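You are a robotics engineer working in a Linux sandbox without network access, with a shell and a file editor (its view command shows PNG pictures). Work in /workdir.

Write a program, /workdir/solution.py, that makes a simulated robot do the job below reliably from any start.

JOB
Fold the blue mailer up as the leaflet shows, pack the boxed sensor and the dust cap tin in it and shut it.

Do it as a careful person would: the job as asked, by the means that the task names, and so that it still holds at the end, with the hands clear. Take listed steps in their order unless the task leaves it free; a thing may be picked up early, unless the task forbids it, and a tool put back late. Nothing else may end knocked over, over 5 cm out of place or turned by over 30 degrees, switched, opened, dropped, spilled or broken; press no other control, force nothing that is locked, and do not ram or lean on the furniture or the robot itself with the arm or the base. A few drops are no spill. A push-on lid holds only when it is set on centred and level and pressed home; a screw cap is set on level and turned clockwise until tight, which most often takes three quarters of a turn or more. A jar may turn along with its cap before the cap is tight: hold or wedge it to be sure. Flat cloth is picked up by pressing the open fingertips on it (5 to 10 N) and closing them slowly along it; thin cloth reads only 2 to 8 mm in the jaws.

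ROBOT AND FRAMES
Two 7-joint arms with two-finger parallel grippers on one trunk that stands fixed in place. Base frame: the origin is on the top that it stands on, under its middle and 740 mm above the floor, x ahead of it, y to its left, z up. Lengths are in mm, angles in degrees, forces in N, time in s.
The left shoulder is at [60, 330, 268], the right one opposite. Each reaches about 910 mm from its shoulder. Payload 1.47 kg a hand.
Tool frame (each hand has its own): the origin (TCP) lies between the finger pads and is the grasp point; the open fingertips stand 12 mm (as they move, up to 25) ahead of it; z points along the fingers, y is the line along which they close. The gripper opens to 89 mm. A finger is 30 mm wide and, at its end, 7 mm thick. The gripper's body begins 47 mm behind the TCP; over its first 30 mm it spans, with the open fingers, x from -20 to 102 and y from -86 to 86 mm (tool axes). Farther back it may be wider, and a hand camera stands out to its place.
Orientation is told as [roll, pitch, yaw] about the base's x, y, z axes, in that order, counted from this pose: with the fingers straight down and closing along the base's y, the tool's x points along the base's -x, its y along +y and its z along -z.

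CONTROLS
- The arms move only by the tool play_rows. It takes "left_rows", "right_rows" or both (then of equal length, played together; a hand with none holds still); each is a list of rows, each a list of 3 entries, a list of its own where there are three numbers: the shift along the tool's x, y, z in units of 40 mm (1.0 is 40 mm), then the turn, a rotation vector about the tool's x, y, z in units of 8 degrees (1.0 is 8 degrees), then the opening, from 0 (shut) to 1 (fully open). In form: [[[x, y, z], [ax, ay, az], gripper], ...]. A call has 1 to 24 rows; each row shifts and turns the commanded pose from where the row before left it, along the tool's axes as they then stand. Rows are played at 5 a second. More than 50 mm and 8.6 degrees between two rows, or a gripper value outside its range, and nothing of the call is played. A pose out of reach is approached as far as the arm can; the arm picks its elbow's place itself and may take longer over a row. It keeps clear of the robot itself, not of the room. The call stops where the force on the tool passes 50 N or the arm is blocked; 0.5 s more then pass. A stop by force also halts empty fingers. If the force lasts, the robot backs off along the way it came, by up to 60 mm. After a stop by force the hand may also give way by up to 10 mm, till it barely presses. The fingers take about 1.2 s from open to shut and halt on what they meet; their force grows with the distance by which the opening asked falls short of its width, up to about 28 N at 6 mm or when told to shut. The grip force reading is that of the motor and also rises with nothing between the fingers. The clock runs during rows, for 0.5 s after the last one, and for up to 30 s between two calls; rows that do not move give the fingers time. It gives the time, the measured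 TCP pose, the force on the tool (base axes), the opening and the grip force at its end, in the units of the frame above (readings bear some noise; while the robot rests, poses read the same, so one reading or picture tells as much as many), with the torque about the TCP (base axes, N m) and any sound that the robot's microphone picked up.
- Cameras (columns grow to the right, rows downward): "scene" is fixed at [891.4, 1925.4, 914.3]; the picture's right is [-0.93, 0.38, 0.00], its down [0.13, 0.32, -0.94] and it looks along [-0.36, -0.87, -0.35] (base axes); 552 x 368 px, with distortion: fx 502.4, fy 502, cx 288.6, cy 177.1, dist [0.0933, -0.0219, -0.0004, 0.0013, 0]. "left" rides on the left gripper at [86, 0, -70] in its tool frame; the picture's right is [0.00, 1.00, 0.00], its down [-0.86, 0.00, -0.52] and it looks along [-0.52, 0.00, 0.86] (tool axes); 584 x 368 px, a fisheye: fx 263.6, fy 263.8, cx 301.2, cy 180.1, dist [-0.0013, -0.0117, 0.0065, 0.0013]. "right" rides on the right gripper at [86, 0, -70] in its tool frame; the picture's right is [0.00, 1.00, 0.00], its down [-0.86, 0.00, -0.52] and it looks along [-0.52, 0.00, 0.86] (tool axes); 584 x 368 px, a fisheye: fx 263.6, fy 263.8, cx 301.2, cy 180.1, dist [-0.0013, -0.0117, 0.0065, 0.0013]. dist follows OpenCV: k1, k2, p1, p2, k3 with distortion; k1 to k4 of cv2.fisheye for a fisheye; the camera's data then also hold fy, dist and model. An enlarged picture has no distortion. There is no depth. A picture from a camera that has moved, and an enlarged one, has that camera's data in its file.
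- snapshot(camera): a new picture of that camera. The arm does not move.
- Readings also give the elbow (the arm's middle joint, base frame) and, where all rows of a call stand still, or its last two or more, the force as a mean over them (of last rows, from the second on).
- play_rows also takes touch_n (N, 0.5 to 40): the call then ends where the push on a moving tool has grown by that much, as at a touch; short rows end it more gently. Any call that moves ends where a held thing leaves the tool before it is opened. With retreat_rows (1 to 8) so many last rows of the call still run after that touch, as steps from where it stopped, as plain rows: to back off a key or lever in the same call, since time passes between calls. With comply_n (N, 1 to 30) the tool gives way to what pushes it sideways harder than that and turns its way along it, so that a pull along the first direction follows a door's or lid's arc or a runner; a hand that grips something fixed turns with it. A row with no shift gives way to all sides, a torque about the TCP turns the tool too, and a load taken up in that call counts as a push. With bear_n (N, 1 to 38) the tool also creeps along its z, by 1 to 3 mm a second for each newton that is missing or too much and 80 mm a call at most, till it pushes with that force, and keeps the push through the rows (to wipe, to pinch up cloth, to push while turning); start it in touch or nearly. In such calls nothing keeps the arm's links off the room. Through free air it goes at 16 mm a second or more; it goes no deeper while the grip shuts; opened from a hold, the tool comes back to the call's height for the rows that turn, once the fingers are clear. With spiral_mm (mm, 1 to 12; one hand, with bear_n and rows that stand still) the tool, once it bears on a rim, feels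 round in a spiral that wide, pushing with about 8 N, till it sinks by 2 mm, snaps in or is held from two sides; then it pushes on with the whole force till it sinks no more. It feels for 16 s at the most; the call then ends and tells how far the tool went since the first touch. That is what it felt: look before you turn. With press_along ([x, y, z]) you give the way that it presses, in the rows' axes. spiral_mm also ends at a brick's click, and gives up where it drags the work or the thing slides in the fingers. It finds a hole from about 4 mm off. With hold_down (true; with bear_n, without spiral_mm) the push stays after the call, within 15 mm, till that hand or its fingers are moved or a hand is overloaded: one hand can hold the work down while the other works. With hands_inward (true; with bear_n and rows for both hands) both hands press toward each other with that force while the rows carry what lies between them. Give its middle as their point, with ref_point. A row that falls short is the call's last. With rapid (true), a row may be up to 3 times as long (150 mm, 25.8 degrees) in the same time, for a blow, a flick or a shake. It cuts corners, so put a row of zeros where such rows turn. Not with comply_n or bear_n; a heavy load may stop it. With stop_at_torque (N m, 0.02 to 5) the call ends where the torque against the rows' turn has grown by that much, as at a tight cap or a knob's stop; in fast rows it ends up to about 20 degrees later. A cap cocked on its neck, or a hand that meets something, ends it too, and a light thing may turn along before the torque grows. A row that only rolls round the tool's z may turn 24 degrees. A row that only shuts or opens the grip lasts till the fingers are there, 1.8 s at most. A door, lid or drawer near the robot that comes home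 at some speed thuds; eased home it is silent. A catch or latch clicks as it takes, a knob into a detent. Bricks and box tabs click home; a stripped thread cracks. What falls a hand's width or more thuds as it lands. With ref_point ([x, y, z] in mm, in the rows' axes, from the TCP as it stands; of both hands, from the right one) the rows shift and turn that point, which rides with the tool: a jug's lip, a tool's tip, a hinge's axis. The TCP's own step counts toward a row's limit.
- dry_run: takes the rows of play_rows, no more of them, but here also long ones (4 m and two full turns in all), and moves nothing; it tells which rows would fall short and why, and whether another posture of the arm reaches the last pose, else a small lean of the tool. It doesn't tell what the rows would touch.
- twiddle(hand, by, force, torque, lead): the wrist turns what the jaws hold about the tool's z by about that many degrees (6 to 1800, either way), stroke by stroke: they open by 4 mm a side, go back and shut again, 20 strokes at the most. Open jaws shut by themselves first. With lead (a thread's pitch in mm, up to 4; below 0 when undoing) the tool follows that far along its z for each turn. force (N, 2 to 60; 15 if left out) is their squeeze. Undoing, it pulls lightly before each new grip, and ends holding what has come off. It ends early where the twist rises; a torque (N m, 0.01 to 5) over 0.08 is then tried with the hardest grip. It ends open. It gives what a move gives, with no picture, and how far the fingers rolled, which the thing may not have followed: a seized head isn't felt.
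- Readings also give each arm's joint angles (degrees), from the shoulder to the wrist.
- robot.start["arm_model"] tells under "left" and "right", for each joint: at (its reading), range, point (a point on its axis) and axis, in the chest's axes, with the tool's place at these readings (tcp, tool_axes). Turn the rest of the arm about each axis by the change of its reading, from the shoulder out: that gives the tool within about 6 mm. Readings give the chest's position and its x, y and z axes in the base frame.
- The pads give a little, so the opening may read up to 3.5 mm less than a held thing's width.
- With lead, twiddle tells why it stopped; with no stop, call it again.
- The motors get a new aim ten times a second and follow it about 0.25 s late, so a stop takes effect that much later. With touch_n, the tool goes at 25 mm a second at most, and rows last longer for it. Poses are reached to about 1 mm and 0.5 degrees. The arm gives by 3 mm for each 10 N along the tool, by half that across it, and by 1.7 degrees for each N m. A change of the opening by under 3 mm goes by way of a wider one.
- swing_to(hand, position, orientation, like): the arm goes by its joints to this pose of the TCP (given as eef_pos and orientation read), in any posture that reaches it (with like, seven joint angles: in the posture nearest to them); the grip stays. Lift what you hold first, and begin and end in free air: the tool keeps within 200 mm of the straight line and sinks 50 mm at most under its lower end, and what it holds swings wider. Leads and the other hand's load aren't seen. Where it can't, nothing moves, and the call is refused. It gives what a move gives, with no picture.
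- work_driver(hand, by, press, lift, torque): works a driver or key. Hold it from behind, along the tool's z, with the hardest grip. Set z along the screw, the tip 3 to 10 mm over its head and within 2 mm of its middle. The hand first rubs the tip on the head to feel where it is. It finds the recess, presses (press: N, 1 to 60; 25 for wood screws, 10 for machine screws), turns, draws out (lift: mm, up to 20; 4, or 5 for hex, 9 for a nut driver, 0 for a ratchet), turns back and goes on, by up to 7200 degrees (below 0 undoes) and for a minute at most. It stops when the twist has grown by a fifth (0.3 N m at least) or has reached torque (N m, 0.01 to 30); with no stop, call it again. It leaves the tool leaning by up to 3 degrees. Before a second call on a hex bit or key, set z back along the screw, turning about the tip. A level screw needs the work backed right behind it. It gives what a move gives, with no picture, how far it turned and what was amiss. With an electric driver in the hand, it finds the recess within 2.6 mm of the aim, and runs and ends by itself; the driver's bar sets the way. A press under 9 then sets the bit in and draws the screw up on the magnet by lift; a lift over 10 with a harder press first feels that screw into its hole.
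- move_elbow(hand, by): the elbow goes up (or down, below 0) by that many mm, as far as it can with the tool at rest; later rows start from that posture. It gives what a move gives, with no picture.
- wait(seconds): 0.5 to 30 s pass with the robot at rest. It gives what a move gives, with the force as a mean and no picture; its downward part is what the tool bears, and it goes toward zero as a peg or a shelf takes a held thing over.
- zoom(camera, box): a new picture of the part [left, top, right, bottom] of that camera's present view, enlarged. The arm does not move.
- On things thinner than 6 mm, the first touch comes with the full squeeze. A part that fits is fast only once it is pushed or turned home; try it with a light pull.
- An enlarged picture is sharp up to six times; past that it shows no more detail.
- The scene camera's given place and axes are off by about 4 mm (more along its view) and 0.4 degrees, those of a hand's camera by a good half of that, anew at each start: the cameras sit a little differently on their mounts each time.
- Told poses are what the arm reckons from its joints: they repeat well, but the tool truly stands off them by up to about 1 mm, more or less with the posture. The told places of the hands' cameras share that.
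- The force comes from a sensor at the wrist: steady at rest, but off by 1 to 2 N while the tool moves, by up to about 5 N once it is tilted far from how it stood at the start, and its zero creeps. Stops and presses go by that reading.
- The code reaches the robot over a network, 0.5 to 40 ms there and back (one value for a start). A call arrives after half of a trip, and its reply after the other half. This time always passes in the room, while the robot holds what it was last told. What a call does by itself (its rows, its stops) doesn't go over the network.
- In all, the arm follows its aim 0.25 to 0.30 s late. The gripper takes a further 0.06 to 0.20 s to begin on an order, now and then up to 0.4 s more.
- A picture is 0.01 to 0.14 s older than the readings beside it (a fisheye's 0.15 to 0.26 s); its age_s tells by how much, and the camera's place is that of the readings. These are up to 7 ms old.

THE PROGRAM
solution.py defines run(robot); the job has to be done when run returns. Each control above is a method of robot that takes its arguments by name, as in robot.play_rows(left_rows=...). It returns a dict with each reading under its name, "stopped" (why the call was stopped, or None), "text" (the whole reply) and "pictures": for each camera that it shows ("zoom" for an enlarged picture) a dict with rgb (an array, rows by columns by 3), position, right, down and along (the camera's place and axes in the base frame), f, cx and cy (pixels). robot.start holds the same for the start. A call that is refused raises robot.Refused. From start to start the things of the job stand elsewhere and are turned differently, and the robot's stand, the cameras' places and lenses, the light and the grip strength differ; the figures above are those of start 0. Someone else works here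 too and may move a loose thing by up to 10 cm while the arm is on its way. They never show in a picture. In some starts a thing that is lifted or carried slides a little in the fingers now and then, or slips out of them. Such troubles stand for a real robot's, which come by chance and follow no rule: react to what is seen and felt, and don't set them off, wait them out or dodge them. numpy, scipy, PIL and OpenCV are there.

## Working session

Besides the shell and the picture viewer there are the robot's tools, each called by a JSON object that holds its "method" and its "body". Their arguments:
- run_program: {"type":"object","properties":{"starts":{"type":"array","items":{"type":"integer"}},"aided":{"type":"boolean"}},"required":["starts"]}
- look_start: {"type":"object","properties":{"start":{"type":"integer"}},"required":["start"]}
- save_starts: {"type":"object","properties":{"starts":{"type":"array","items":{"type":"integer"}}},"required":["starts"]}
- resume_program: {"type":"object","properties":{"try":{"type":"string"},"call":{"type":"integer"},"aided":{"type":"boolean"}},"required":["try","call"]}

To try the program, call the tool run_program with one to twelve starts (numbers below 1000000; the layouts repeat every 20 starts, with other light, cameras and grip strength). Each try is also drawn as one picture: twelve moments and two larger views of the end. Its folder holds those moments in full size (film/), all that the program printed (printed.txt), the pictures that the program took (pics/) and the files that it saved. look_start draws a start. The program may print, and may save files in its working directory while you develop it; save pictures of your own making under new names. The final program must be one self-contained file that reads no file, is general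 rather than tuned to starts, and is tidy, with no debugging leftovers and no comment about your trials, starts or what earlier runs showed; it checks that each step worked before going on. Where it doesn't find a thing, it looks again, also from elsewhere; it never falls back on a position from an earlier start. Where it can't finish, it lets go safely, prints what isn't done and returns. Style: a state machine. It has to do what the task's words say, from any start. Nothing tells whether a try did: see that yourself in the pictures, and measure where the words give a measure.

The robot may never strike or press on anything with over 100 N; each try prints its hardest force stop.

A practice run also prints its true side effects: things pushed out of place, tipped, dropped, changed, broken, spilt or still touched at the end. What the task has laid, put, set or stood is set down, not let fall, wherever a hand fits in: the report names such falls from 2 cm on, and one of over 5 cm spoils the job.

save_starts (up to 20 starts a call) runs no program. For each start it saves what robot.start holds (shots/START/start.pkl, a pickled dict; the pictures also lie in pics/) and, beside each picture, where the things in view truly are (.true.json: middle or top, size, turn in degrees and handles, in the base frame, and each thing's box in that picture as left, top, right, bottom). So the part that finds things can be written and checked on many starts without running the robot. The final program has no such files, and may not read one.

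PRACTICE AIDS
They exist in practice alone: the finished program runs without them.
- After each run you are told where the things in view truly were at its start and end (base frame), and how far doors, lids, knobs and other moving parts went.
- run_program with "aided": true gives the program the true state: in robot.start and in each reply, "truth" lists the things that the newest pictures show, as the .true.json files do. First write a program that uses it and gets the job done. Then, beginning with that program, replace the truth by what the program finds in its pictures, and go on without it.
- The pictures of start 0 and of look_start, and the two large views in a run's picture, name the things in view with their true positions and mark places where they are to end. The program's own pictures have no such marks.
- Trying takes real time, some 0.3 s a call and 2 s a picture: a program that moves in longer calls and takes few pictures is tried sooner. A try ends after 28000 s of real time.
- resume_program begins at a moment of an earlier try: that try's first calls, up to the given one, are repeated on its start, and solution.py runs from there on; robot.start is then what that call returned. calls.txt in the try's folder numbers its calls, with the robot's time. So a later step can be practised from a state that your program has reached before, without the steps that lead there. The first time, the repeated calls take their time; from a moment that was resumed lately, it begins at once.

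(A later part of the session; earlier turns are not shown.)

```bash
cd /workdir; cat src/d_paths.py; sed -n 1,300p src/e_job.py
```

```text
# ---------------------------------------------------------------- paths in the mailer's frame
# `camera` is +1 or -1 and tells on which side of a leaning hand its camera stands.
# `side` is +1 or -1 for the mailer's side at +x or -x.

FRONT_CREASE = vec(0, -HALF_DEPTH, CARD / 2)
BACK_CREASE = vec(0, HALF_DEPTH, CARD / 2)
LID_CREASE = vec(0, 53.3, 62.2)   # with the back wall upright


def leaning(point, out, lean, camera, gap, offset=0.0):
    """The hand with its wrist leaning toward `out`, and its fingers opening in that plane.

    `point` lies on the line through the fingertips, `offset` from their middle toward `out`.
    """
    out = unit(out)
    rot = tool_axes(-(sin(lean) * out + cos(lean) * UP), camera * np.cross(UP, out))
    return Pose(vec(*point) - offset * (cos(lean) * out - sin(lean) * UP), rot, gap)


def nodding(out, lean, camera=1):
    """The tool's axes with the wrist leaning toward `out`, and the fingers opening across that."""
    return tool_axes(-(sin(lean) * unit(out) + cos(lean) * UP), camera * unit(out))


def on_flap(crease, out, angle, radius):
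    """The place on a raised flap's outer face at `radius` from its crease."""
    along, normal = out * cos(angle) + UP * sin(angle), out * sin(angle) - UP * cos(angle)
    return crease + radius * along + normal * CARD / 2


def not_below(point, z):
    return vec(point[0], point[1], max(point[2], z))


def backed_off(pose, distance):
    return shifted(pose, -pose.rot[:, 2] * distance)


def pressing(x, y, out, lean, camera):
    """Shut fingers on card that lies on the table."""
    return leaning((x, y, CARD), out, lean, camera, 0, 6)


def viewing(target, azimuth, distance):
    """The hand with its camera looking steeply down at the target."""
    out = vec(cos(azimuth), sin(azimuth), 0)
    rot = tool_axes(-UP * cos(7) + out * sin(7), out)
    eye = target + distance * (out * sin(15) + UP * cos(15))
    return Pose(eye - rot @ CAMERA_SEAT + rot[:, 2] * finger_length(FULL_GAP), rot, FULL_GAP)


def at_front_edge(x, camera, reach, z):
    """The outer pad flat against the front wall's cut edge, `reach` from the crease."""
    return leaning((x, -HALF_DEPTH - reach, z), FRONT, 5, camera, 44, 22)


def front_scoop(x, camera):
    """The outer finger slips under the raised edge and folds the wall past upright; the way back."""
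    def under(angle, radius, lean):
        point = on_flap(FRONT_CREASE + vec(x, 0, 0), FRONT, angle, radius)
        return leaning(not_below(point, 7.5), FRONT, lean, camera, 36, 18)

    fold = [(0, 75, 45), (5, 56, 45), (15, 52, 45), (30, 50, 45), (45, 46, 40), (60, 44, 30),
            (75, 44, 25), (90, 44, 20), (105, 44, 20)]
    back = [(85, 44, 20), (65, 44, 20), (50, 46, 25), (50, 110, 25)]
    return ([shifted(under(0, 80, 45), UP * 20)] + [under(*step) for step in fold],
            [under(*step) for step in back])


# Where along the front wall a hand pinches it.
Grip = namedtuple("Grip", "x camera")


def pinching(grip, wall=90, gap=0):
    """The fingers on both faces of the front wall, which stands at the given angle."""
    pose = leaning((grip.x, -HALF_DEPTH, 35.5), FRONT, 0, grip.camera, gap)
    return swung(pose, rot_x(90 - wall), FRONT_CREASE)


def pinch_path(grip, wall, floor):
    """Takes the front wall as it stands, and sets it upright and the floor flat."""
    wall = max(50, wall)
    around = pinching(grip, wall, 44)
    take = [backed_off(around, 50), around, pinching(grip, wall)]
    return [swung(pose, rot_x(-floor), BACK_CREASE) for pose in take] + [pinching(grip)]


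def heeled(grip, wall, roll, pitch, pivot):
    """The pinch that tips the whole mailer about a place on the table and so lifts its far parts."""
    pose, crease = pinching(grip, wall), FRONT_CREASE + vec(grip.x, 0, 0)
    moved = pivot + rot_y(roll) @ rot_x(-pitch) @ (crease - pivot)
    return Pose(moved + rot_y(roll) @ (pose.tip - crease), rot_y(roll) @ pose.rot, 0)


def tilted(roll, pitch, camera):
    return rot_x(-pitch) @ rot_y(roll) @ upright(camera)


def under_lid(angle, outside=0):
    """Shut fingers that come from the -x side and bear the lid, which is in line with the back wall."""
    roll, pitch = np.interp(angle, [40, 90, 125], [-50, -35, -10]), np.interp(angle, [40, 90, 140], [0, 15, 20])
    x = np.interp(angle, [20, 60, 90], [-50, -33, -10]) - outside
    tip = vec(x, HALF_DEPTH + 185 * cos(angle), max(8, CARD / 2 + 185 * sin(angle)))
    return Pose(tip, tilted(roll, pitch, BACK), 0)


def floor_hold_path(grip):
    """From the front wall to a place on the floor that the half raised back wall leaves free."""
    rot = upright((-1, 0, 0))
    return [Pose(vec(grip.x, -66, 90), rot, 24), Pose(vec(-10, -10, 90), rot, 0), Pose(vec(0, 15, 8), rot, 0)]


def flap_hold_path():
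    """Down to a place on the +x side flap that the back wall leaves free all the way."""
    rot = tool_axes(-(sin(15) * vec(cos(60), sin(60), 0) + cos(15) * UP), vec(cos(-120), sin(-120), 0))
    return [Pose(vec(187, 0, z), rot, 0) for z in (60, 9)]


def back_wall_push():
    """Down behind the half raised wall; on the wall itself to far past upright; the way back."""
    def on_wall(angle, radius, pitch):
        rot = tilted(-5, pitch, BACK)
        return Pose(on_flap(BACK_CREASE, BACK, angle, radius) + rot[:, 0] * 16, rot, 0)

    behind = [(48, 185, 42), (50, 120, 44), (52, 60, 44)]
    push = [(70, 58, 35), (90, 56, 25), (110, 54, 20), (130, 52, 10), (140, 50, 5), (145, 50, 0)]
    return [[on_wall(*step) for step in part] for part in (behind, push, push[-3::-1])]


def from_side(side, x, y, z):
    """Shut fingers that slant in from the side; the point is on their upper edge."""
    return leaning((side * x, y, z), (side, 0, 0), 50, -side, 0, -6)


def ear_path(side, end):
    """From outside, the fingers sweep the front (end -1) or back ear far in; the way back."""
    def at(x, y, z=14.5):
        return from_side(side, x, end * y, z)

    def on_ear(angle, radius, z=14.5):
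        x, y = 85 + radius * cos(angle) + 1.5 * sin(angle), 56 - radius * sin(angle) + 1.5 * cos(angle)
        return at(x, y + (16 if angle < 90 else -16), z)

    fold = [(0, 35), (25, 35), (50, 35), (78, 38), (100, 26, 18), (115, 30, 23), (130, 32, 25),
            (145, 34, 25), (160, 34, 25)]
    back = [(145, 34, 20), (130, 34, 16), (110, 30)]
    return ([at(175, 88, 50), at(150, 88), at(120, 88)] + [on_ear(*step) for step in fold],
            [on_ear(*step) for step in back] + [at(100, 12), at(150, 12, 50)])


def back_wall_nudge(side):
    """The way round behind the lid's wing, and the push that sets the back wall upright."""
    way = [(165, 12, 70), (148, 60, 110), (145, 110, 110), (105, 110, 110), (105, 96, 110)]
    return [from_side(side, *step) for step in way], [from_side(side, 105, 52, 110)]


def side_wall_paths(side):
    """Under the side flap; up with it; its inner half over the ears; and down inside them."""
    out = vec(side, 0, 0)

    def under(point, lean, gap=0):
        return leaning(not_below(point, 12), out, lean, -side, gap, -gap / 2 - 6)

    entry = [under(out * 240 + UP * 52, 50), under(out * 240, 50), under(out * 196, 50)]
    rise = [under(on_flap(out * HALF_WIDTH + UP * CARD / 2, out, angle, 107), lean)
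            for angle, lean in ((12, 50), (25, 50), (40, 50), (55, 45), (70, 35), (85, 25))]
    roll = [under(on_flap(out * 84 + UP * 62.6, out, angle, 44), lean, gap)
            for angle, lean, gap in ((100, 20, 0), (120, 14, 18), (140, 8, 38), (160, 4, 53))]
    tuck = [astride(side, x, z, gap) for x, z, gap in ((99, 64, 53), (97, 54, 48), (94, 40, 42), (91.5, 28, 36))]
    return entry, rise, roll, tuck


def regain_path(side, outer):
    """The outer finger sets a side wall that has sprung back upright; the inner one then takes over."""
    def behind(angle, lean, gap):
        out = vec(side, 0, 0)
        return leaning(on_flap(out * HALF_WIDTH + UP * CARD / 2, out, angle, 50), out, lean, -side, gap, gap / 2)

    push = [(outer - 14, 40, 84), (outer, 40, 84), (75, 40, 84), (85, 35, 70), (92, 25, 58), (93, 10, 52)]
    tuck = [astride(side, x, z, gap) for x, z, gap in ((88, 50, 46), (88.5, 40, 40), (90, 28, 36))]
    return [backed_off(behind(*push[0]), 70)] + [behind(*step) for step in push], tuck


def squeeze_path(side, lean):
    """The hand rights itself as it shuts, so that the inner finger lifts the tabs over the floor."""
    def at(share, gap):
        return swung(astride(side, 90, 22, gap), rot_y(-side * lean * share), vec(side * 90, 0, 59))

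    return [at(1, 38), at(1, 22 + 0.65 * lean), at(0.7, 17 + 0.4 * lean), at(0.35, 12 + 0.2 * lean), at(0, 7)]


def astride(side, x, z, gap):
    """The upright hand over a side wall, its outer pad at x."""
    return leaning((side * x, 0, z), (side, 0, 0), 0, -side, gap, gap / 2)


def sideways(side, lean):
    return tool_axes(vec(-side * sin(lean), 0, -cos(lean)), UP)


def wing_path(side):
    """A finger sweeps the wing forward and in, and the hand squeezes it to the lid; the way back."""
    def at(x, y, gap=56):
        return Pose(LID_CREASE + vec(side * x, y + gap / 2, 55), sideways(side, 70), gap)

    fold = [(175, 44), (110, 44), (110, 4), (107, -18), (99, -33), (86, -38), (72, -38, 46),
            (60, -33, 40), (48, -25, 30), (46, -11.5, 13)]
    back = [(46, -40, 48), (56, -66, 78), (160, -66, 78)]
    return [at(*step) for step in fold], [at(*step) for step in back]


def tuck_path(side):
    """From the side, the hand pinches the tuck flap and bends it forward; the way back."""
    def at(x, angle, gap, give):
        tip = LID_CREASE + rot_x(-give) @ (UP * LID_DEPTH + rot_x(angle) @ vec(side * x, 0, 35))
        return Pose(tip, rot_x(angle - give) @ sideways(side, 90), gap)

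    fold = [(150, 0, 50, 0), (50, 0, 50, 0)] + [(50, a, 0, min(7, a / 6)) for a in range(0, 111, 22)]
    back = [(50, 85, 0, 5), (50, 60, 0, 0), (50, 60, 36, 0), (140, 60, 36, 0)]
    return [at(*step) for step in fold], [at(*step) for step in back]


def backstop_path():
    """Shut fingers come down behind the back wall and close up to it, so that the box cannot slide."""
    return [leaning((-45, y, z), (-1, 0, 0), 60, -1, 0) for y, z in ((105, 120), (105, 20), (67, 20))]


def on_lid(angle, from_ridge, lean, gap):
    """The back finger on the outside of the lid, which is `angle` forward of upright."""
    point = on_flap(LID_CREASE, BACK, 90 + angle, LID_DEPTH - from_ridge)
    return leaning(point, BACK, lean, 1, gap, gap / 2)


def shut_paths(lid):
    """The open hand takes lid and tuck flap as a V, swings the flap in, and presses the lid home."""
    def on_tuck(angle, radius):
        return on_flap(LID_CREASE + UP * LID_DEPTH, BACK, 90 + angle, radius)

    def front_finger(angle, gap):
        return leaning(on_tuck(angle, 35), BACK, 25, 1, gap, -gap / 2)

    def both(angle, from_ridge, radius):
        back, front = on_flap(LID_CREASE, BACK, 90, LID_DEPTH - from_ridge), on_tuck(angle, radius)
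        span = front - back
        return leaning((back + front) / 2, BACK, np.degrees(np.arctan2(span[2], -span[1])), 1,
                       np.linalg.norm(span))

    catch = [shifted(front_finger(30, 52), (0, 15, 25)), front_finger(30, 52), front_finger(55, 52),
             front_finger(80, 50), both(100, 22, 35), both(117, 26, 34)]
    swing = [swung(catch[-1], rot_x(angle), LID_CREASE) for angle in range(3, 67, 7) if angle > lid]
    home = [(67, 26, -30, 46), (69, 27, -10, 66), (75, 30, 0, 66), (84, 32, 0, 66), (93, 32, 0, 66)]
    return [swung(pose, rot_x(lid), LID_CREASE) for pose in catch], swing, [on_lid(*step) for step in home]


def way_between(start, goal, turn):
    """Places from start to goal; the shift is made early, the turn evenly."""
    share = np.linspace(0, 1, max(int(abs(turn) / 10), 4) + 1)[1:, None]
    return np.hstack([start[:2] + (goal[:2] - start[:2]) * np.minimum(1, 1.5 * share), start[2] + turn * share])


def carry_path(places, grip):
    return [placed(place, [shifted(pinching(grip), UP)])[0] for place in places]


# ---------------------------------------------------------------- the job

# Where the mailer is worked on, which hand holds its front wall there, and how.
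Station = namedtuple("Station", "place holder grip")
WALL_STATION = Station(vec(298, 100, 184), "left", Grip(-40, -1))
SIDE_STATIONS = {-1: Station(vec(260, 30, 110), "left", Grip(55, 1)),
                 1: Station(vec(260, -30, 70), "right", Grip(-55, -1))}
LID_STATIONS = {1: Station(vec(270, -80, 60), "right", Grip(0, -1)),
                -1: Station(vec(270, 80, 120), "left", Grip(0, 1))}
LIFT_PLACE = vec(260, 80, 100)
PARKING = {SENSOR.name: vec(295, -280), TIN.name: vec(290, -370)}
SENSOR_SPOT, TIN_SPOT = vec(-37, 0), vec(29, 1)
GOOD_SCORE, FAIR_SCORE = 15, 2
HOLD_FORCE, LIGHT_HOLD_FORCE, DRAG_FORCE = 27, 16, 8
SIDE_CREASES = ("outer", "top", "inner")

Hold = namedtuple("Hold", "hand grip place")
# Where an item is carried: the tool's axes there, the way, how high it is lifted and where it lands.
Goal = namedtuple("Goal", "rot way lift floor")


def partner(item):
    return TIN if item is SENSOR else SENSOR


def suffix(side):
    return "+" if side > 0 else "-"


class Workbench:
    """Both hands, what they know of the things, and the skills that several steps share."""

    def __init__(self, robot):
        self.session = Session(robot)
        self.left, self.right = self.hands = Hand(self.session, "left"), Hand(self.session, "right")
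        self.left.other, self.right.other = self.right, self.left
        self.mailer = self.table = self.bare = self.hold = None
        self.items = {}
        self.views = []
        self.front_rest = 50
        self.retry = 0

    # ---- moving

    @property
    def clear_height(self):
        return 350 if self.mailer is None else max(130, self.mailer.outline()[:, 2].max() + 80)

    def is_holding(self, hand):
        return self.hold is not None and self.hold.hand is hand

    def stand_back(self, hand, path=()):
        """Takes the hand out to its side, clear of the path, where its camera overlooks the table."""
        for x, y in ((290, 480), (160, 630)):
            rest = Pose(vec(x, y * hand.sign, 340), upright((cos(20), sin(20) * hand.sign, 0)), FULL_GAP)
            if all(np.hypot(*(pose.tip - pose.rot[:, 2] * back - rest.tip)[:2]) > 260
                   for pose in path for back in (0, WRIST)):
                break
        if np.linalg.norm(hand.pose.tip - rest.tip) > 10:
            hand.travel([rest], self.clear_height)

    def go(self, hand, path):
        """Brings the hand to the start of the path; the other one makes room unless it holds."""
        if not self.is_holding(hand.other):
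            self.stand_back(hand.other, path)
        hand.travel(path, self.clear_height)

    def approach(self, hand, path):
        """Like go, but a hand that is already near goes straight."""
        if np.linalg.norm(hand.pose.tip - path[0].tip) < 130:
            hand.move(path[:1])
        else:
            self.go(hand, path)

    def withdraw(self):
        """Opens the hands a little and draws them back and up, wherever they are."""
        if self.hold:
            self.hold = None
            self.mailer.expect("front", self.front_rest, 15)
        for hand in self.hands:
            hand.take_readings()
            if hand.pose.tip[2] > self.clear_height - 10:
                continue
            away = unit((hand.pose.tip - hand.rot[:, 2] * 100 - to_base(self.mailer.place, (0, 30, 0))) * (1, 1, 0))
            try:
                hand.grip(min(FULL_GAP, hand.measured.gap + 16) if hand.measured.gap > 1.5 else 0)
                out = backed_off(hand.pose, 45)
                hand.move([out, shifted(out, away * 50 + UP * 40)])
            except Trouble:
                continue

    # ---- looking

    def snap(self, hands=None):
        self.session.wait(0.5)
        self.views = [View(hand, self.session.call("snapshot", camera=hand.side)["pictures"][hand.side])
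                      for hand in hands or self.hands]
        return self.views

    def look(self, moved=8, tolerance=2.0):
        """Fits the mailer to both cameras' present views. False if they don't pin it down."""
        views = self.snap()
        for spread in (moved, 30, 70):
            fit = fit_mailer(views, self.mailer.shape, np.r_[spread, spread, spread / 3, self.mailer.slack])
            if fit.agreement > 0.55:
                self.mailer.shape = fit.shape
                return fit.doubt[:2].max() < tolerance
        return False

    def decide(self, guesses, moved=8):
        """Takes, of several guesses at some creases' angles, the one that explains the views best."""
        views = self.snap()
        for spread in (moved, 30, 70):
            fits = []
            for guess in guesses:
                self.mailer.expect_all(guess)
                fit = fit_mailer(views, self.mailer.shape, np.r_[spread, spread, spread / 3, self.mailer.slack])
                fits.append((fit.overlap, fit, self.mailer.slack.copy()))
            _, fit, slack = max(fits, key=first)
            if fit.agreement > 0.35:
                self.mailer.shape, self.mailer.slack = fit.shape, slack
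                return
        raise Trouble("the mailer is not seen as it should be")

    def viewpoints(self, hand, azimuths, distance):
        """Poses within reach from which the hand's camera sees the mailer, one for each azimuth."""
        middle = to_base(self.mailer.place, (0, 25, 0))
        for azimuth in azimuths:
            for aside in (0, 100, 200):
                pose = viewing(middle + vec(0, aside * hand.sign, 0), azimuth, distance)
                if hands_gap([pose], [hand.other.pose]) > 60 and hand.plan([pose], hand.other.posture).score > 12:
                    yield pose
                    break

    def free_hand(self):
        if self.hold:
            return self.hold.hand.other
        return min(self.hands, key=lambda hand: np.hypot(*(hand.pose.tip - self.mailer.place)[:2]))

    def inspect(self, moved=8, hand=None):
        """Looks at the mailer from close above its front, or else from other sides."""
        hand, front = hand or self.free_hand(), self.mailer.place[2] - 90
        if not self.is_holding(hand.other):
            self.stand_back(hand.other)
        for pose in self.viewpoints(hand, front + vec(0, 45, -45, 90, -90), self.clear_height + 100):
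            self.go(hand, [pose])
            if self.look(moved):
                return
        raise Trouble("the mailer is not seen as it should be")

    def locate(self, moved=8):
        if not self.look(moved, tolerance=0.6):
            self.inspect(moved)

    def expect_unmoved(self, within=25):
        before = self.mailer.place
        self.look(4)
        if np.linalg.norm(self.mailer.place - before) > within:
            raise Trouble("the mailer has been moved")

    def overlooks(self):
        """Views of the whole table, each pair from another place."""
        for x, y in ((330, 260), (260, 170), (300, 420)):
            free = [hand for hand in self.hands if not self.is_holding(hand)]
            for hand in sorted(free, key=lambda hand: -hand.sign * hand.pose.tip[1], reverse=True):
                hand.travel([Pose(vec(x, y * hand.sign, 360), upright((1, 0, 0)), FULL_GAP)], 350)
            yield TableMap(self.snap())

    def spot_item(self, item, table):
        place, score = table.seek_item(item)
        if score > 0.45:
            self.items[item.name] = place
        return score > 0.45

    def seek_item(self, item):
        if not (self.spot_item(item, TableMap(self.views))
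                or any(self.spot_item(item, table) for table in self.overlooks())):
            raise Trouble(f"the {item.name} is nowhere to be seen")

    def refine_item(self, item, view):
        """Measures the item in a close view. False if it is not about where it was thought."""
        guess = self.items[item.name]
        on_card = np.linalg.norm(self.mailer.outline()[:, :2] - guess[:2], axis=1).min() < 15 or self.is_inside(item)
        place, share = fit_item(view, item, guess, CARD if on_card else 0)
        if share > 0.5:
            self.items[item.name] = place
        return share > 0.5

    def in_mailer(self, item):
        """The item's place in the mailer's frame."""
        place = self.items[item.name]
        return np.r_[to_local(self.mailer.place, (*place[:2], 0))[:2], place[2] - self.mailer.place[2]]

    def is_inside(self, item):
        return (abs(self.in_mailer(item)[:2]) < vec(65, 40)).all()

    def drag(self, goal):
        """One stroke of the open fingertips on the flat blank; it follows them most of the way."""
        start = self.mailer.place
        shift = unit(goal[:2] - start[:2]) * min(130, 1.3 * np.linalg.norm(goal[:2] - start[:2]))
        end = start + np.r_[shift, np.clip(wrap(goal[2] - start[2]), -20, 20)]
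        best = (FAIR_SCORE, None, None)
        spots = ((0, 0), (0, -70), (110, 0), (-110, 0), (0, 130))
        for spot, lean, hand, azimuth in product(spots, (0, 15), self.hands, range(0, 360, 90)):
            press = Pose(vec(*spot, CARD + lean / 4), nodding((cos(azimuth), sin(azimuth), 0), lean), 60)
            path = placed(start, [at_height(press, 50), shifted(press, UP * 4)]) + placed(end, [press])
            best = max(best, (hand.plan(path).score, hand, path), key=first)
            if best[0] > GOOD_SCORE:
                break
        _, hand, path = best
        if hand is None:
            raise Trouble("the blank is out of reach")
        self.go(hand, path)
        self.expect_unmoved()
        hand.move(path[1:2], rest=2)
        idle = hand.read("force")[2]
        stroke, done = subdivided(path[1:], 6, 2), 0
        with suppress(Trouble):
            for done, pose in enumerate(stroke, 1):
                hand.bear(DRAG_FORCE - (hand.read("force")[2] - idle))
                hand.move([at_height(pose, hand.pose.tip[2])], rest=2)
        hand.move([at_height(hand.pose, 20), at_height(hand.pose, 200)])
        self.mailer.shape[:3] = start + 0.75 * (end - start) * done / len(stroke)
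        self.locate(30)

    # ---- holding the mailer by its front wall

    def way_to_pinch(self, grip):
        return self.mailer.path(pinch_path(grip, self.mailer["front"], self.mailer["floor"]))

    def pinch(self, hand, grip, places):
        """Pinches the front wall in a posture that can carry the mailer through the places."""
        for _ in range(3):
            path = self.way_to_pinch(grip)
            self.go(hand, [shifted(path[0], UP * 30)] + path + carry_path(places, grip))
            before = self.mailer.place
            self.look(4)
            if np.linalg.norm(self.mailer.place - before) < 12:
                break
        path = self.way_to_pinch(grip)
        hand.move(path[:2])
        hand.move(path[2:3], rest=3)
        self.hold = Hold(hand, grip, self.mailer.place)
        if not 1.2 < hand.measured.gap < 6:
            raise Trouble("the front wall is not between the fingers")
        hand.move(path[3:])
        self.mailer.expect_all({"front": (90, 2), "floor": (0, 0)})

    def carry(self, places):
        """Slides the pinched mailer through the places. False if it did not keep up with the hand."""
        hand, grip, _ = self.hold
        hand.move(carry_path(places, grip), step=25, turn=5)
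        self.hold = Hold(hand, grip, places[-1])
        self.move_hold([pinching(grip)])
        self.mailer.shape[:3] = places[-1]
        held = hand.measured.gap > 1.2
        if not held:
            self.mailer.expect("front", 75, 20)
        self.locate(3 if held else 70)
        return held and (abs(self.mailer.place - places[-1]) < vec(6, 6, 3)).all()

    def move_hold(self, path, **options):
        self.hold.hand.move(placed(self.hold.place, path), **options)

    def let_go(self):
        if self.hold:
            hand, ahead = self.hold.hand, rot_z(self.hold.place[2]) @ FRONT
            hand.grip(24, rest=1)
            hand.move([shifted(hand.pose, UP * 38), shifted(hand.pose, UP * 48 + ahead * 50)])
            self.hold = None
            self.mailer.expect("front", self.front_rest, 4 + (90 - self.front_rest) / 3)
            if 8 < self.mailer["back"] < 40:
                self.mailer.expect("floor", self.mailer["back"] / 2, self.mailer["back"] / 2)

    def legs(self, station):
        """Carries toward the station, the better ones first: hand, grip, places, and whether it ends there."""
        start, holder = self.mailer.place, getattr(self, station.holder)
        short = wrap(station.place[2] - start[2])
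        ways = [way_between(start, station.place, turn) for turn in (short, short - np.copysign(360, short))]
        for share, way in product((1, 0.75, 0.5, 0.25), ways):
            if share == 1:
                yield holder, station.grip, way, True
            if np.linalg.norm(way[-1] - start) > 20:
                for hand, x, camera in product((holder, holder.other), (-45, 45), (-1, 1)):
                    yield hand, Grip(x, camera), way[:max(1, int(len(way) * share))], False

    def next_leg(self, station):
        best = (FAIR_SCORE, None)
        for hand, grip, places, last in self.legs(station):
            path = self.way_to_pinch(grip) + carry_path(places, grip)
            best = max(best, (hand.plan(path).score, (hand, grip, places, last)), key=first)
            if best[0] > 3 * FAIR_SCORE:
                break
        if best[1] is None:
            raise Trouble("neither hand can carry the mailer from where it is")
        return best[1]

    def bring_to(self, station):
        """Ends with the mailer held at the station. Gives the hand that is free to work."""
        holder = getattr(self, station.holder)
```

```bash
cd /workdir; sed -n 300,600p src/e_job.py
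```

```text
        holder = getattr(self, station.holder)
        if self.hold and self.hold[:2] == (holder, station.grip):
            return holder.other
        for _ in range(5):
            self.let_go()
            self.locate()
            hand, grip, places, last = self.next_leg(station)
            self.pinch(hand, grip, places)
            if self.carry(places) and last:
                return holder.other
        raise Trouble("the mailer does not get to its place")

    # ---- moving the items

    def pick_path(self, item, rot):
        place, low = self.items[item.name], 5.5 + 16 * np.hypot(*rot[:2, 2])
        return [Pose(vec(place[0], place[1], z), rot, gap) for z, gap in
                ((110, 78), (32, 78), (low, 78), (low, item.width - 12))]

    def finger_room(self, item, pose):
        other = partner(item)
        rim = to_base(self.items[other.name], [(x, y, 0) for x, y in other.outline])
        pads = [at_height(pose, 0).tip + pose.rot[:, 1] * s * 46 + pose.rot[:, 0] * t * 12 for s in (1, -1) for t in (1, -1)]
        return min(distance_to_segment(np.array(pads), a, b).min() for a, b in zip(rim, np.roll(rim, 1, 0)))

    def transfer_path(self, item, turn, goal):
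        """Picks the item, turns it by `turn` on the goal's way and sets it down."""
        pick = self.pick_path(item, rot_z(-turn) @ goal.rot)
        low, shut = pick[-1].tip[2], pick[-1].gap
        over = [Pose(vec(x, y, low + goal.lift), goal.rot, shut) for x, y in goal.way]
        down = at_height(over[-1], low + goal.floor - 0.3)
        return pick + [at_height(pick[-1], low + goal.lift)] + over + [down, opened(down, item.width + 6)]

    def plan_transfer(self, item, goals):
        """The hand, turn and goal that suit best. The fingers close across the item's width."""
        options = []
        for hand, goal in product(self.hands if self.retry == 2 else self.hands[::-1], goals):
            along = heading(goal.rot) - self.items[item.name][2]
            for turn in sorted(wrap(along + np.arange(0, 360, 45 if item is TIN else 180)), key=abs):
                path = self.transfer_path(item, turn, goal)
                score = min(hand.plan(path).score, 3 * (self.finger_room(item, path[2]) - 3))
                options.append((score, hand, turn, goal))
                if score > (FAIR_SCORE if self.retry else GOOD_SCORE):
                    return options[-1]
        return max(options, key=first)

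    def pick(self, item, goals):
        """Lifts the item. Gives the hand that has it, and its path from there to one of the goals."""
        for _ in range(4):
            score, hand, turn, goal = self.plan_transfer(item, goals)
            if score < 0:
                raise Trouble(f"the {item.name} is out of reach")
            self.go(hand, self.transfer_path(item, turn, goal))
            before = self.items[item.name]
            if not self.refine_item(item, self.snap([hand])[0]):
                self.seek_item(item)
                continue
            change = self.items[item.name] - before
            if np.linalg.norm(change) > 25:
                continue
            path = self.transfer_path(item, turn - change[2], goal)
            hand.move(path[:2])
            if hand.move(path[2:3], step=5, touch_n=12) and hand.measured.tip[2] > path[2].tip[2] + 7:
                hand.move(path[:1])
                continue
            hand.move(path[3:4], rest=2)
            hand.move(path[4:5], step=25)
            if self.has_item(hand, item):
                return hand, path[4:]
            hand.move(path[:1])
        raise Trouble(f"the {item.name} could not be picked up")

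    def carried(self, item, start, end):
        """The item's place after the hand has carried it from one pose to another."""
        return np.r_[end.tip[:2], self.items[item.name][2] + heading(end.rot) - heading(start.rot)]

    def has_item(self, hand, item):
        return abs(hand.measured.gap - item.width) < 6

    def set_down(self, hand, item, above, down, free):
        """False if the item was lost on the way."""
        if not self.has_item(hand, item):
            return False
        hand.move([above, shifted(down, UP * 12)], step=25)
        hand.move([down], step=5, touch_n=8)
        held = self.has_item(hand, item)
        hand.move([at_height(free, hand.pose.tip[2])], rest=2)
        hand.move([at_height(free, 110)])
        return held


class Job(Workbench):
    """The steps of the job. Each one checks its own result and raises Trouble if it is not right."""

    def survey(self):
        for table in self.overlooks():
            place, score = table.seek_blank()
            if score > 0.4:
                break
        else:
            raise Trouble("the blank is nowhere to be seen")
        self.table, self.mailer, views = table, Mailer(place), list(table.views)
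        for hand in (self.right, self.left):
            self.stand_back(hand.other)
            for azimuths in ((-70, -40, -100), (70, 40, 100)):
                for pose in islice(self.viewpoints(hand, azimuths, 380), 1):
                    self.go(hand, [pose])
                    views += self.snap([hand])
        fit = fit_mailer(views, self.mailer.shape, np.r_[10, 10, 5, self.mailer.slack], self.hands)
        if fit.agreement < 0.8:
            raise Trouble("the views of the blank disagree")
        self.mailer.shape = fit.shape
        self.views = views
        self.bare = table.bare()
        for item in (SENSOR, TIN):
            self.seek_item(item)
            self.bare |= np.linalg.norm(table.cells - self.items[item.name][:2], axis=-1) < item.width + 5

    def parking_spot(self, item):
        """The bare place on the table, beside the work and within reach, that suits the item best."""
        cells, foot = self.table.cells, self.right.arm.foot[:2]
        inland = cv2.distanceTransform(self.bare.astype(np.uint8), cv2.DIST_L2, 3) * TableMap.CELL > 32
        aside = (cells[..., 1] < -278) & (np.linalg.norm(cells - foot, axis=-1) > 190)
        apart = np.linalg.norm(cells - self.items[partner(item).name][:2], axis=-1) > 78
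        spots = cells[inland & aside & apart]
        if not len(spots):
            raise Trouble(f"there is no room to set the {item.name} aside")
        return spots[np.argmin(np.linalg.norm(spots - PARKING[item.name], axis=1))]

    def clear_table(self):
        """Sets the sensor and the tin aside, so that the blank has room."""
        def from_partners_spot(item):
            return np.linalg.norm(self.items[item.name][:2] - PARKING[partner(item).name])

        for item in sorted((SENSOR, TIN), key=from_partners_spot):
            spot = self.parking_spot(item)
            if np.linalg.norm(self.items[item.name][:2] - spot) < 15:
                continue
            way = [np.maximum(self.items[item.name][:2], (240, -np.inf)), spot]
            goals = [Goal(nodding(out, lean, camera), way, 32, 0)
                     for lean in (8, 22) for out in ((1, 0, 0), (0, 1, 0)) for camera in (1, -1)]
            hand, path = self.pick(item, goals)
            hand.move(path[:-2], step=30)
            if self.set_down(hand, item, *path[-3:]):
                self.items[item.name] = self.carried(item, path[0], path[-1])
            if not self.refine_item(item, self.snap([hand])[0]):
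                self.seek_item(item)
            if np.linalg.norm(self.items[item.name][:2] - spot) > 15:
                raise Trouble(f"the {item.name} did not get to its place")

    def plan_front_lift(self):
        """Which hand lifts the front wall and where, and how the other one holds the floor down."""
        best, edge = (-99,), to_base(self.mailer.place, FRONT * 150)
        hands = sorted(self.hands, key=lambda hand: np.linalg.norm(hand.arm.foot - edge))
        for lifter, x, camera in product(hands, (30, -30), (-1, 1)):
            path = self.mailer.path([at_front_edge(x, camera, 67, 60), at_front_edge(x, camera, 67, 0),
                                     at_front_edge(x, camera, 50, 36)] + front_scoop(x, camera)[0])
            plan = lifter.plan(path)
            if plan.score < FAIR_SCORE:
                continue
            home = to_local(self.mailer.place, lifter.other.arm.foot)
            leans = sorted((vec(cos(a), sin(a), 0) for a in (25, 60, 90, 120, 155)), key=lambda out: -out @ home)
            for out, holder_camera in product(leans[:3], (-1, 1)):
                press = pressing(x, 27, out, 40, holder_camera)
                hold = self.mailer.path([backed_off(press, 110), press])
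                score = min(plan.score, hands_gap(path, hold) + 20, lifter.other.plan(hold, plan.postures[::4]).score)
                best = max(best, (score, lifter, x, camera, press), key=first)
                if score > GOOD_SCORE:
                    return best
        return best

    def raise_front(self):
        """One hand holds the floor down; the other lifts the front wall by its edge and creases it."""
        self.locate()
        if self.mailer["front"] >= 32:
            return
        if self.retry:
            self.drag(LIFT_PLACE)
        for drags in range(10):
            score, *choice = self.plan_front_lift()
            if score > max(4, GOOD_SCORE - 3 * drags) and np.hypot(*(self.mailer.place - LIFT_PLACE)[:2]) < 190:
                break
            self.drag(LIFT_PLACE)
        else:
            raise Trouble("the front wall stays out of reach")
        lifter, x, camera, press = choice
        holder, (scoop, back) = lifter.other, front_scoop(x, camera)
        self.go(holder, self.mailer.path([backed_off(press, 110), press]))
        self.expect_unmoved()
        holder.move(self.mailer.path([backed_off(press, 110), shifted(press, UP * 4)]), rest=2)
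        holder.bear(HOLD_FORCE, rot_z(self.mailer.place[2]) @ FRONT * 7)
        lifter.travel(self.mailer.path([at_front_edge(x, camera, 110, 90), at_front_edge(x, camera, 67, 0)] + scoop),
                      self.clear_height)
        self.look(4)
        for force in (16, 20, 24):
            if self.mailer["front"] > 7:
                break
            self.lift_front_edge(lifter, x, camera, force)
            lifter.move(self.mailer.path([shifted(scoop[0], UP * 40)]))
            self.mailer.expect("front", 10, 10)
            self.look(4)
        if self.mailer["front"] <= 7:
            raise Trouble("the front wall's edge does not come up")
        lifter.move(self.mailer.path(scoop[:2]), rest=1)
        lifter.move(self.mailer.path(scoop[2:]), step=12, rest=2)
        lifter.move(self.mailer.path(back))
        holder.move([shifted(holder.pose, UP * 15), shifted(backed_off(holder.pose, 120), UP * 50)])
        self.mailer.expect("front", 48, 15)
        self.locate()
        if self.mailer["front"] < 32:
            raise Trouble("the front wall did not take its crease")

    def lift_front_edge(self, hand, x, camera, force):
        """Presses a pad against the cut edge and lifts the wall by friction."""
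        ahead = rot_z(self.mailer.place[2]) @ FRONT
        above, beside, edge = self.mailer.path([at_front_edge(x, camera, reach, z)
                                                for reach, z in ((67, 8), (67, 0), (WALL, 0))])
        hand.move([above], rest=2)
        idle = hand.read("force")
        for sink in (0.5, 1.5, 2.5, 3.5):
            hand.move([shifted(beside, -UP * sink)], step=5, rest=2)
            if (hand.read("force") - idle)[2] > 1.5:
                break
        depth, felt = 0, 0
        for _ in range(8):
            depth += min(3, 0.4 * (force - felt))
            hand.move([shifted(edge, -ahead * depth - UP * sink)], step=5, rest=2)
            felt = (hand.read("force") - idle) @ ahead
            if abs(felt - force) < 0.15 * force + 0.7 or depth > 22:
                break
        give = (hand.measured.tip - hand.pose.tip) @ ahead
        hand.move(self.mailer.path([at_front_edge(x, camera, WALL * cos(a) - depth + give * (1 - cos(a)),
                                                  (WALL - 0.4 * give) * sin(a) + min(2, a / 4) - 0.3)
                                    for a in range(5, 36, 5)]), step=8, rest=2)
        hand.move([shifted(hand.pose, ahead * 30)], step=10)

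    def set_front(self):
        """Bends the front wall far past upright and keeps it there, so that it stays up."""
        self.bring_to(WALL_STATION)
        grip = self.hold.grip
        self.move_hold([pinching(grip, a) for a in range(97, 147, 7)])
        self.session.wait(11)
        self.move_hold([pinching(grip, a) for a in range(139, 89, -7)])
        self.front_rest = 85
        self.mailer.expect_all({"front ear+": (-7, 5), "front ear-": (-7, 5)})
        if self.hold.hand.measured.gap < 1.2:
            raise Trouble("the front wall slipped out of the fingers")

    def measure_back(self, angles, tipped=()):
        """Finds the back wall's angle. It lies near one of those given, with the floor flat or tipped."""
        pairs = [((0, 0), angle) for angle in angles] + [((angle, 8), angle) for angle in tipped]
        self.decide([{"floor": floor, "back": (angle, 10), "lid": (2, 5), "back ear+": (-5, 6), "back ear-": (-5, 6)}
                     for floor, angle in pairs], moved=6)
        return self.mailer["back"]

    def raise_back(self):
        """A finger levers the back wall up by the lid, and then creases it from behind."""
        if self.retry:
            for hand in self.hands:
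                self.stand_back(hand)
            self.measure_back((3, 35, 60, 85), tipped=(14, 28))
        lever = self.bring_to(WALL_STATION)
        holder, low = lever.other, self.mailer["back"] < 52
        behind, push, back = back_wall_push()
        rise = [under_lid(a) for a in range(40, 131, 10)]
        if low:
            self.start_back(lever, holder, rise[:6] + behind)
        else:
            self.let_go()
            self.go(lever, self.mailer.path(behind))
        holder.travel(self.mailer.path(flap_hold_path()), self.clear_height)
        holder.move(self.mailer.path(flap_hold_path()), rest=2)
        holder.bear(HOLD_FORCE)
        if low:
            if self.measure_back((3, 35)) < 20:
                raise Trouble("the back wall did not come up")
            lever.move(self.mailer.path(rise), step=15, rest=10)
            lever.move(self.mailer.path(rise[:0:-1]))
            if self.measure_back((35, 68)) < 52:
                raise Trouble("the lid slid off the finger")
        if lever.move(self.mailer.path(behind), touch_n=10):
            raise Trouble("the finger does not get behind the back wall")
        lever.move(self.mailer.path(push), step=15)
        lever.press_down(18, rows=10)
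        self.session.wait(25 if self.retry else 12)
        lever.move(self.mailer.path(back), step=30)
        lever.move(self.mailer.path([behind[1], shifted(behind[0], (-120, 60, 80))]))
        holder.move([shifted(holder.pose, UP * 20), at_height(holder.pose, 130)])
        self.measure_back((30, 60, 86))
        self.locate()
        if self.mailer["back"] < 76:
            raise Trouble("the back wall does not stay up")

    def start_back(self, lever, holder, later):
        """The holder tips the blank so that a finger gets under the lid, which is lifted part of the way."""
        grip, angle = self.hold.grip, max(0, self.mailer["back"] - 15)
        entry = [under_lid(angle, 100), under_lid(angle)]
        lift = [under_lid(a) for a in range(10, 71, 10) if a > angle]
        self.go(lever, self.mailer.path(entry + lift[:3] + later))
        tipping = [heeled(grip, 80, 17 * t, 11 * t, vec(60, 271, 0)) for t in (0, 0.3, 0.6, 1)[:1 if angle else 4]]
        self.move_hold(tipping, rest=2)
```

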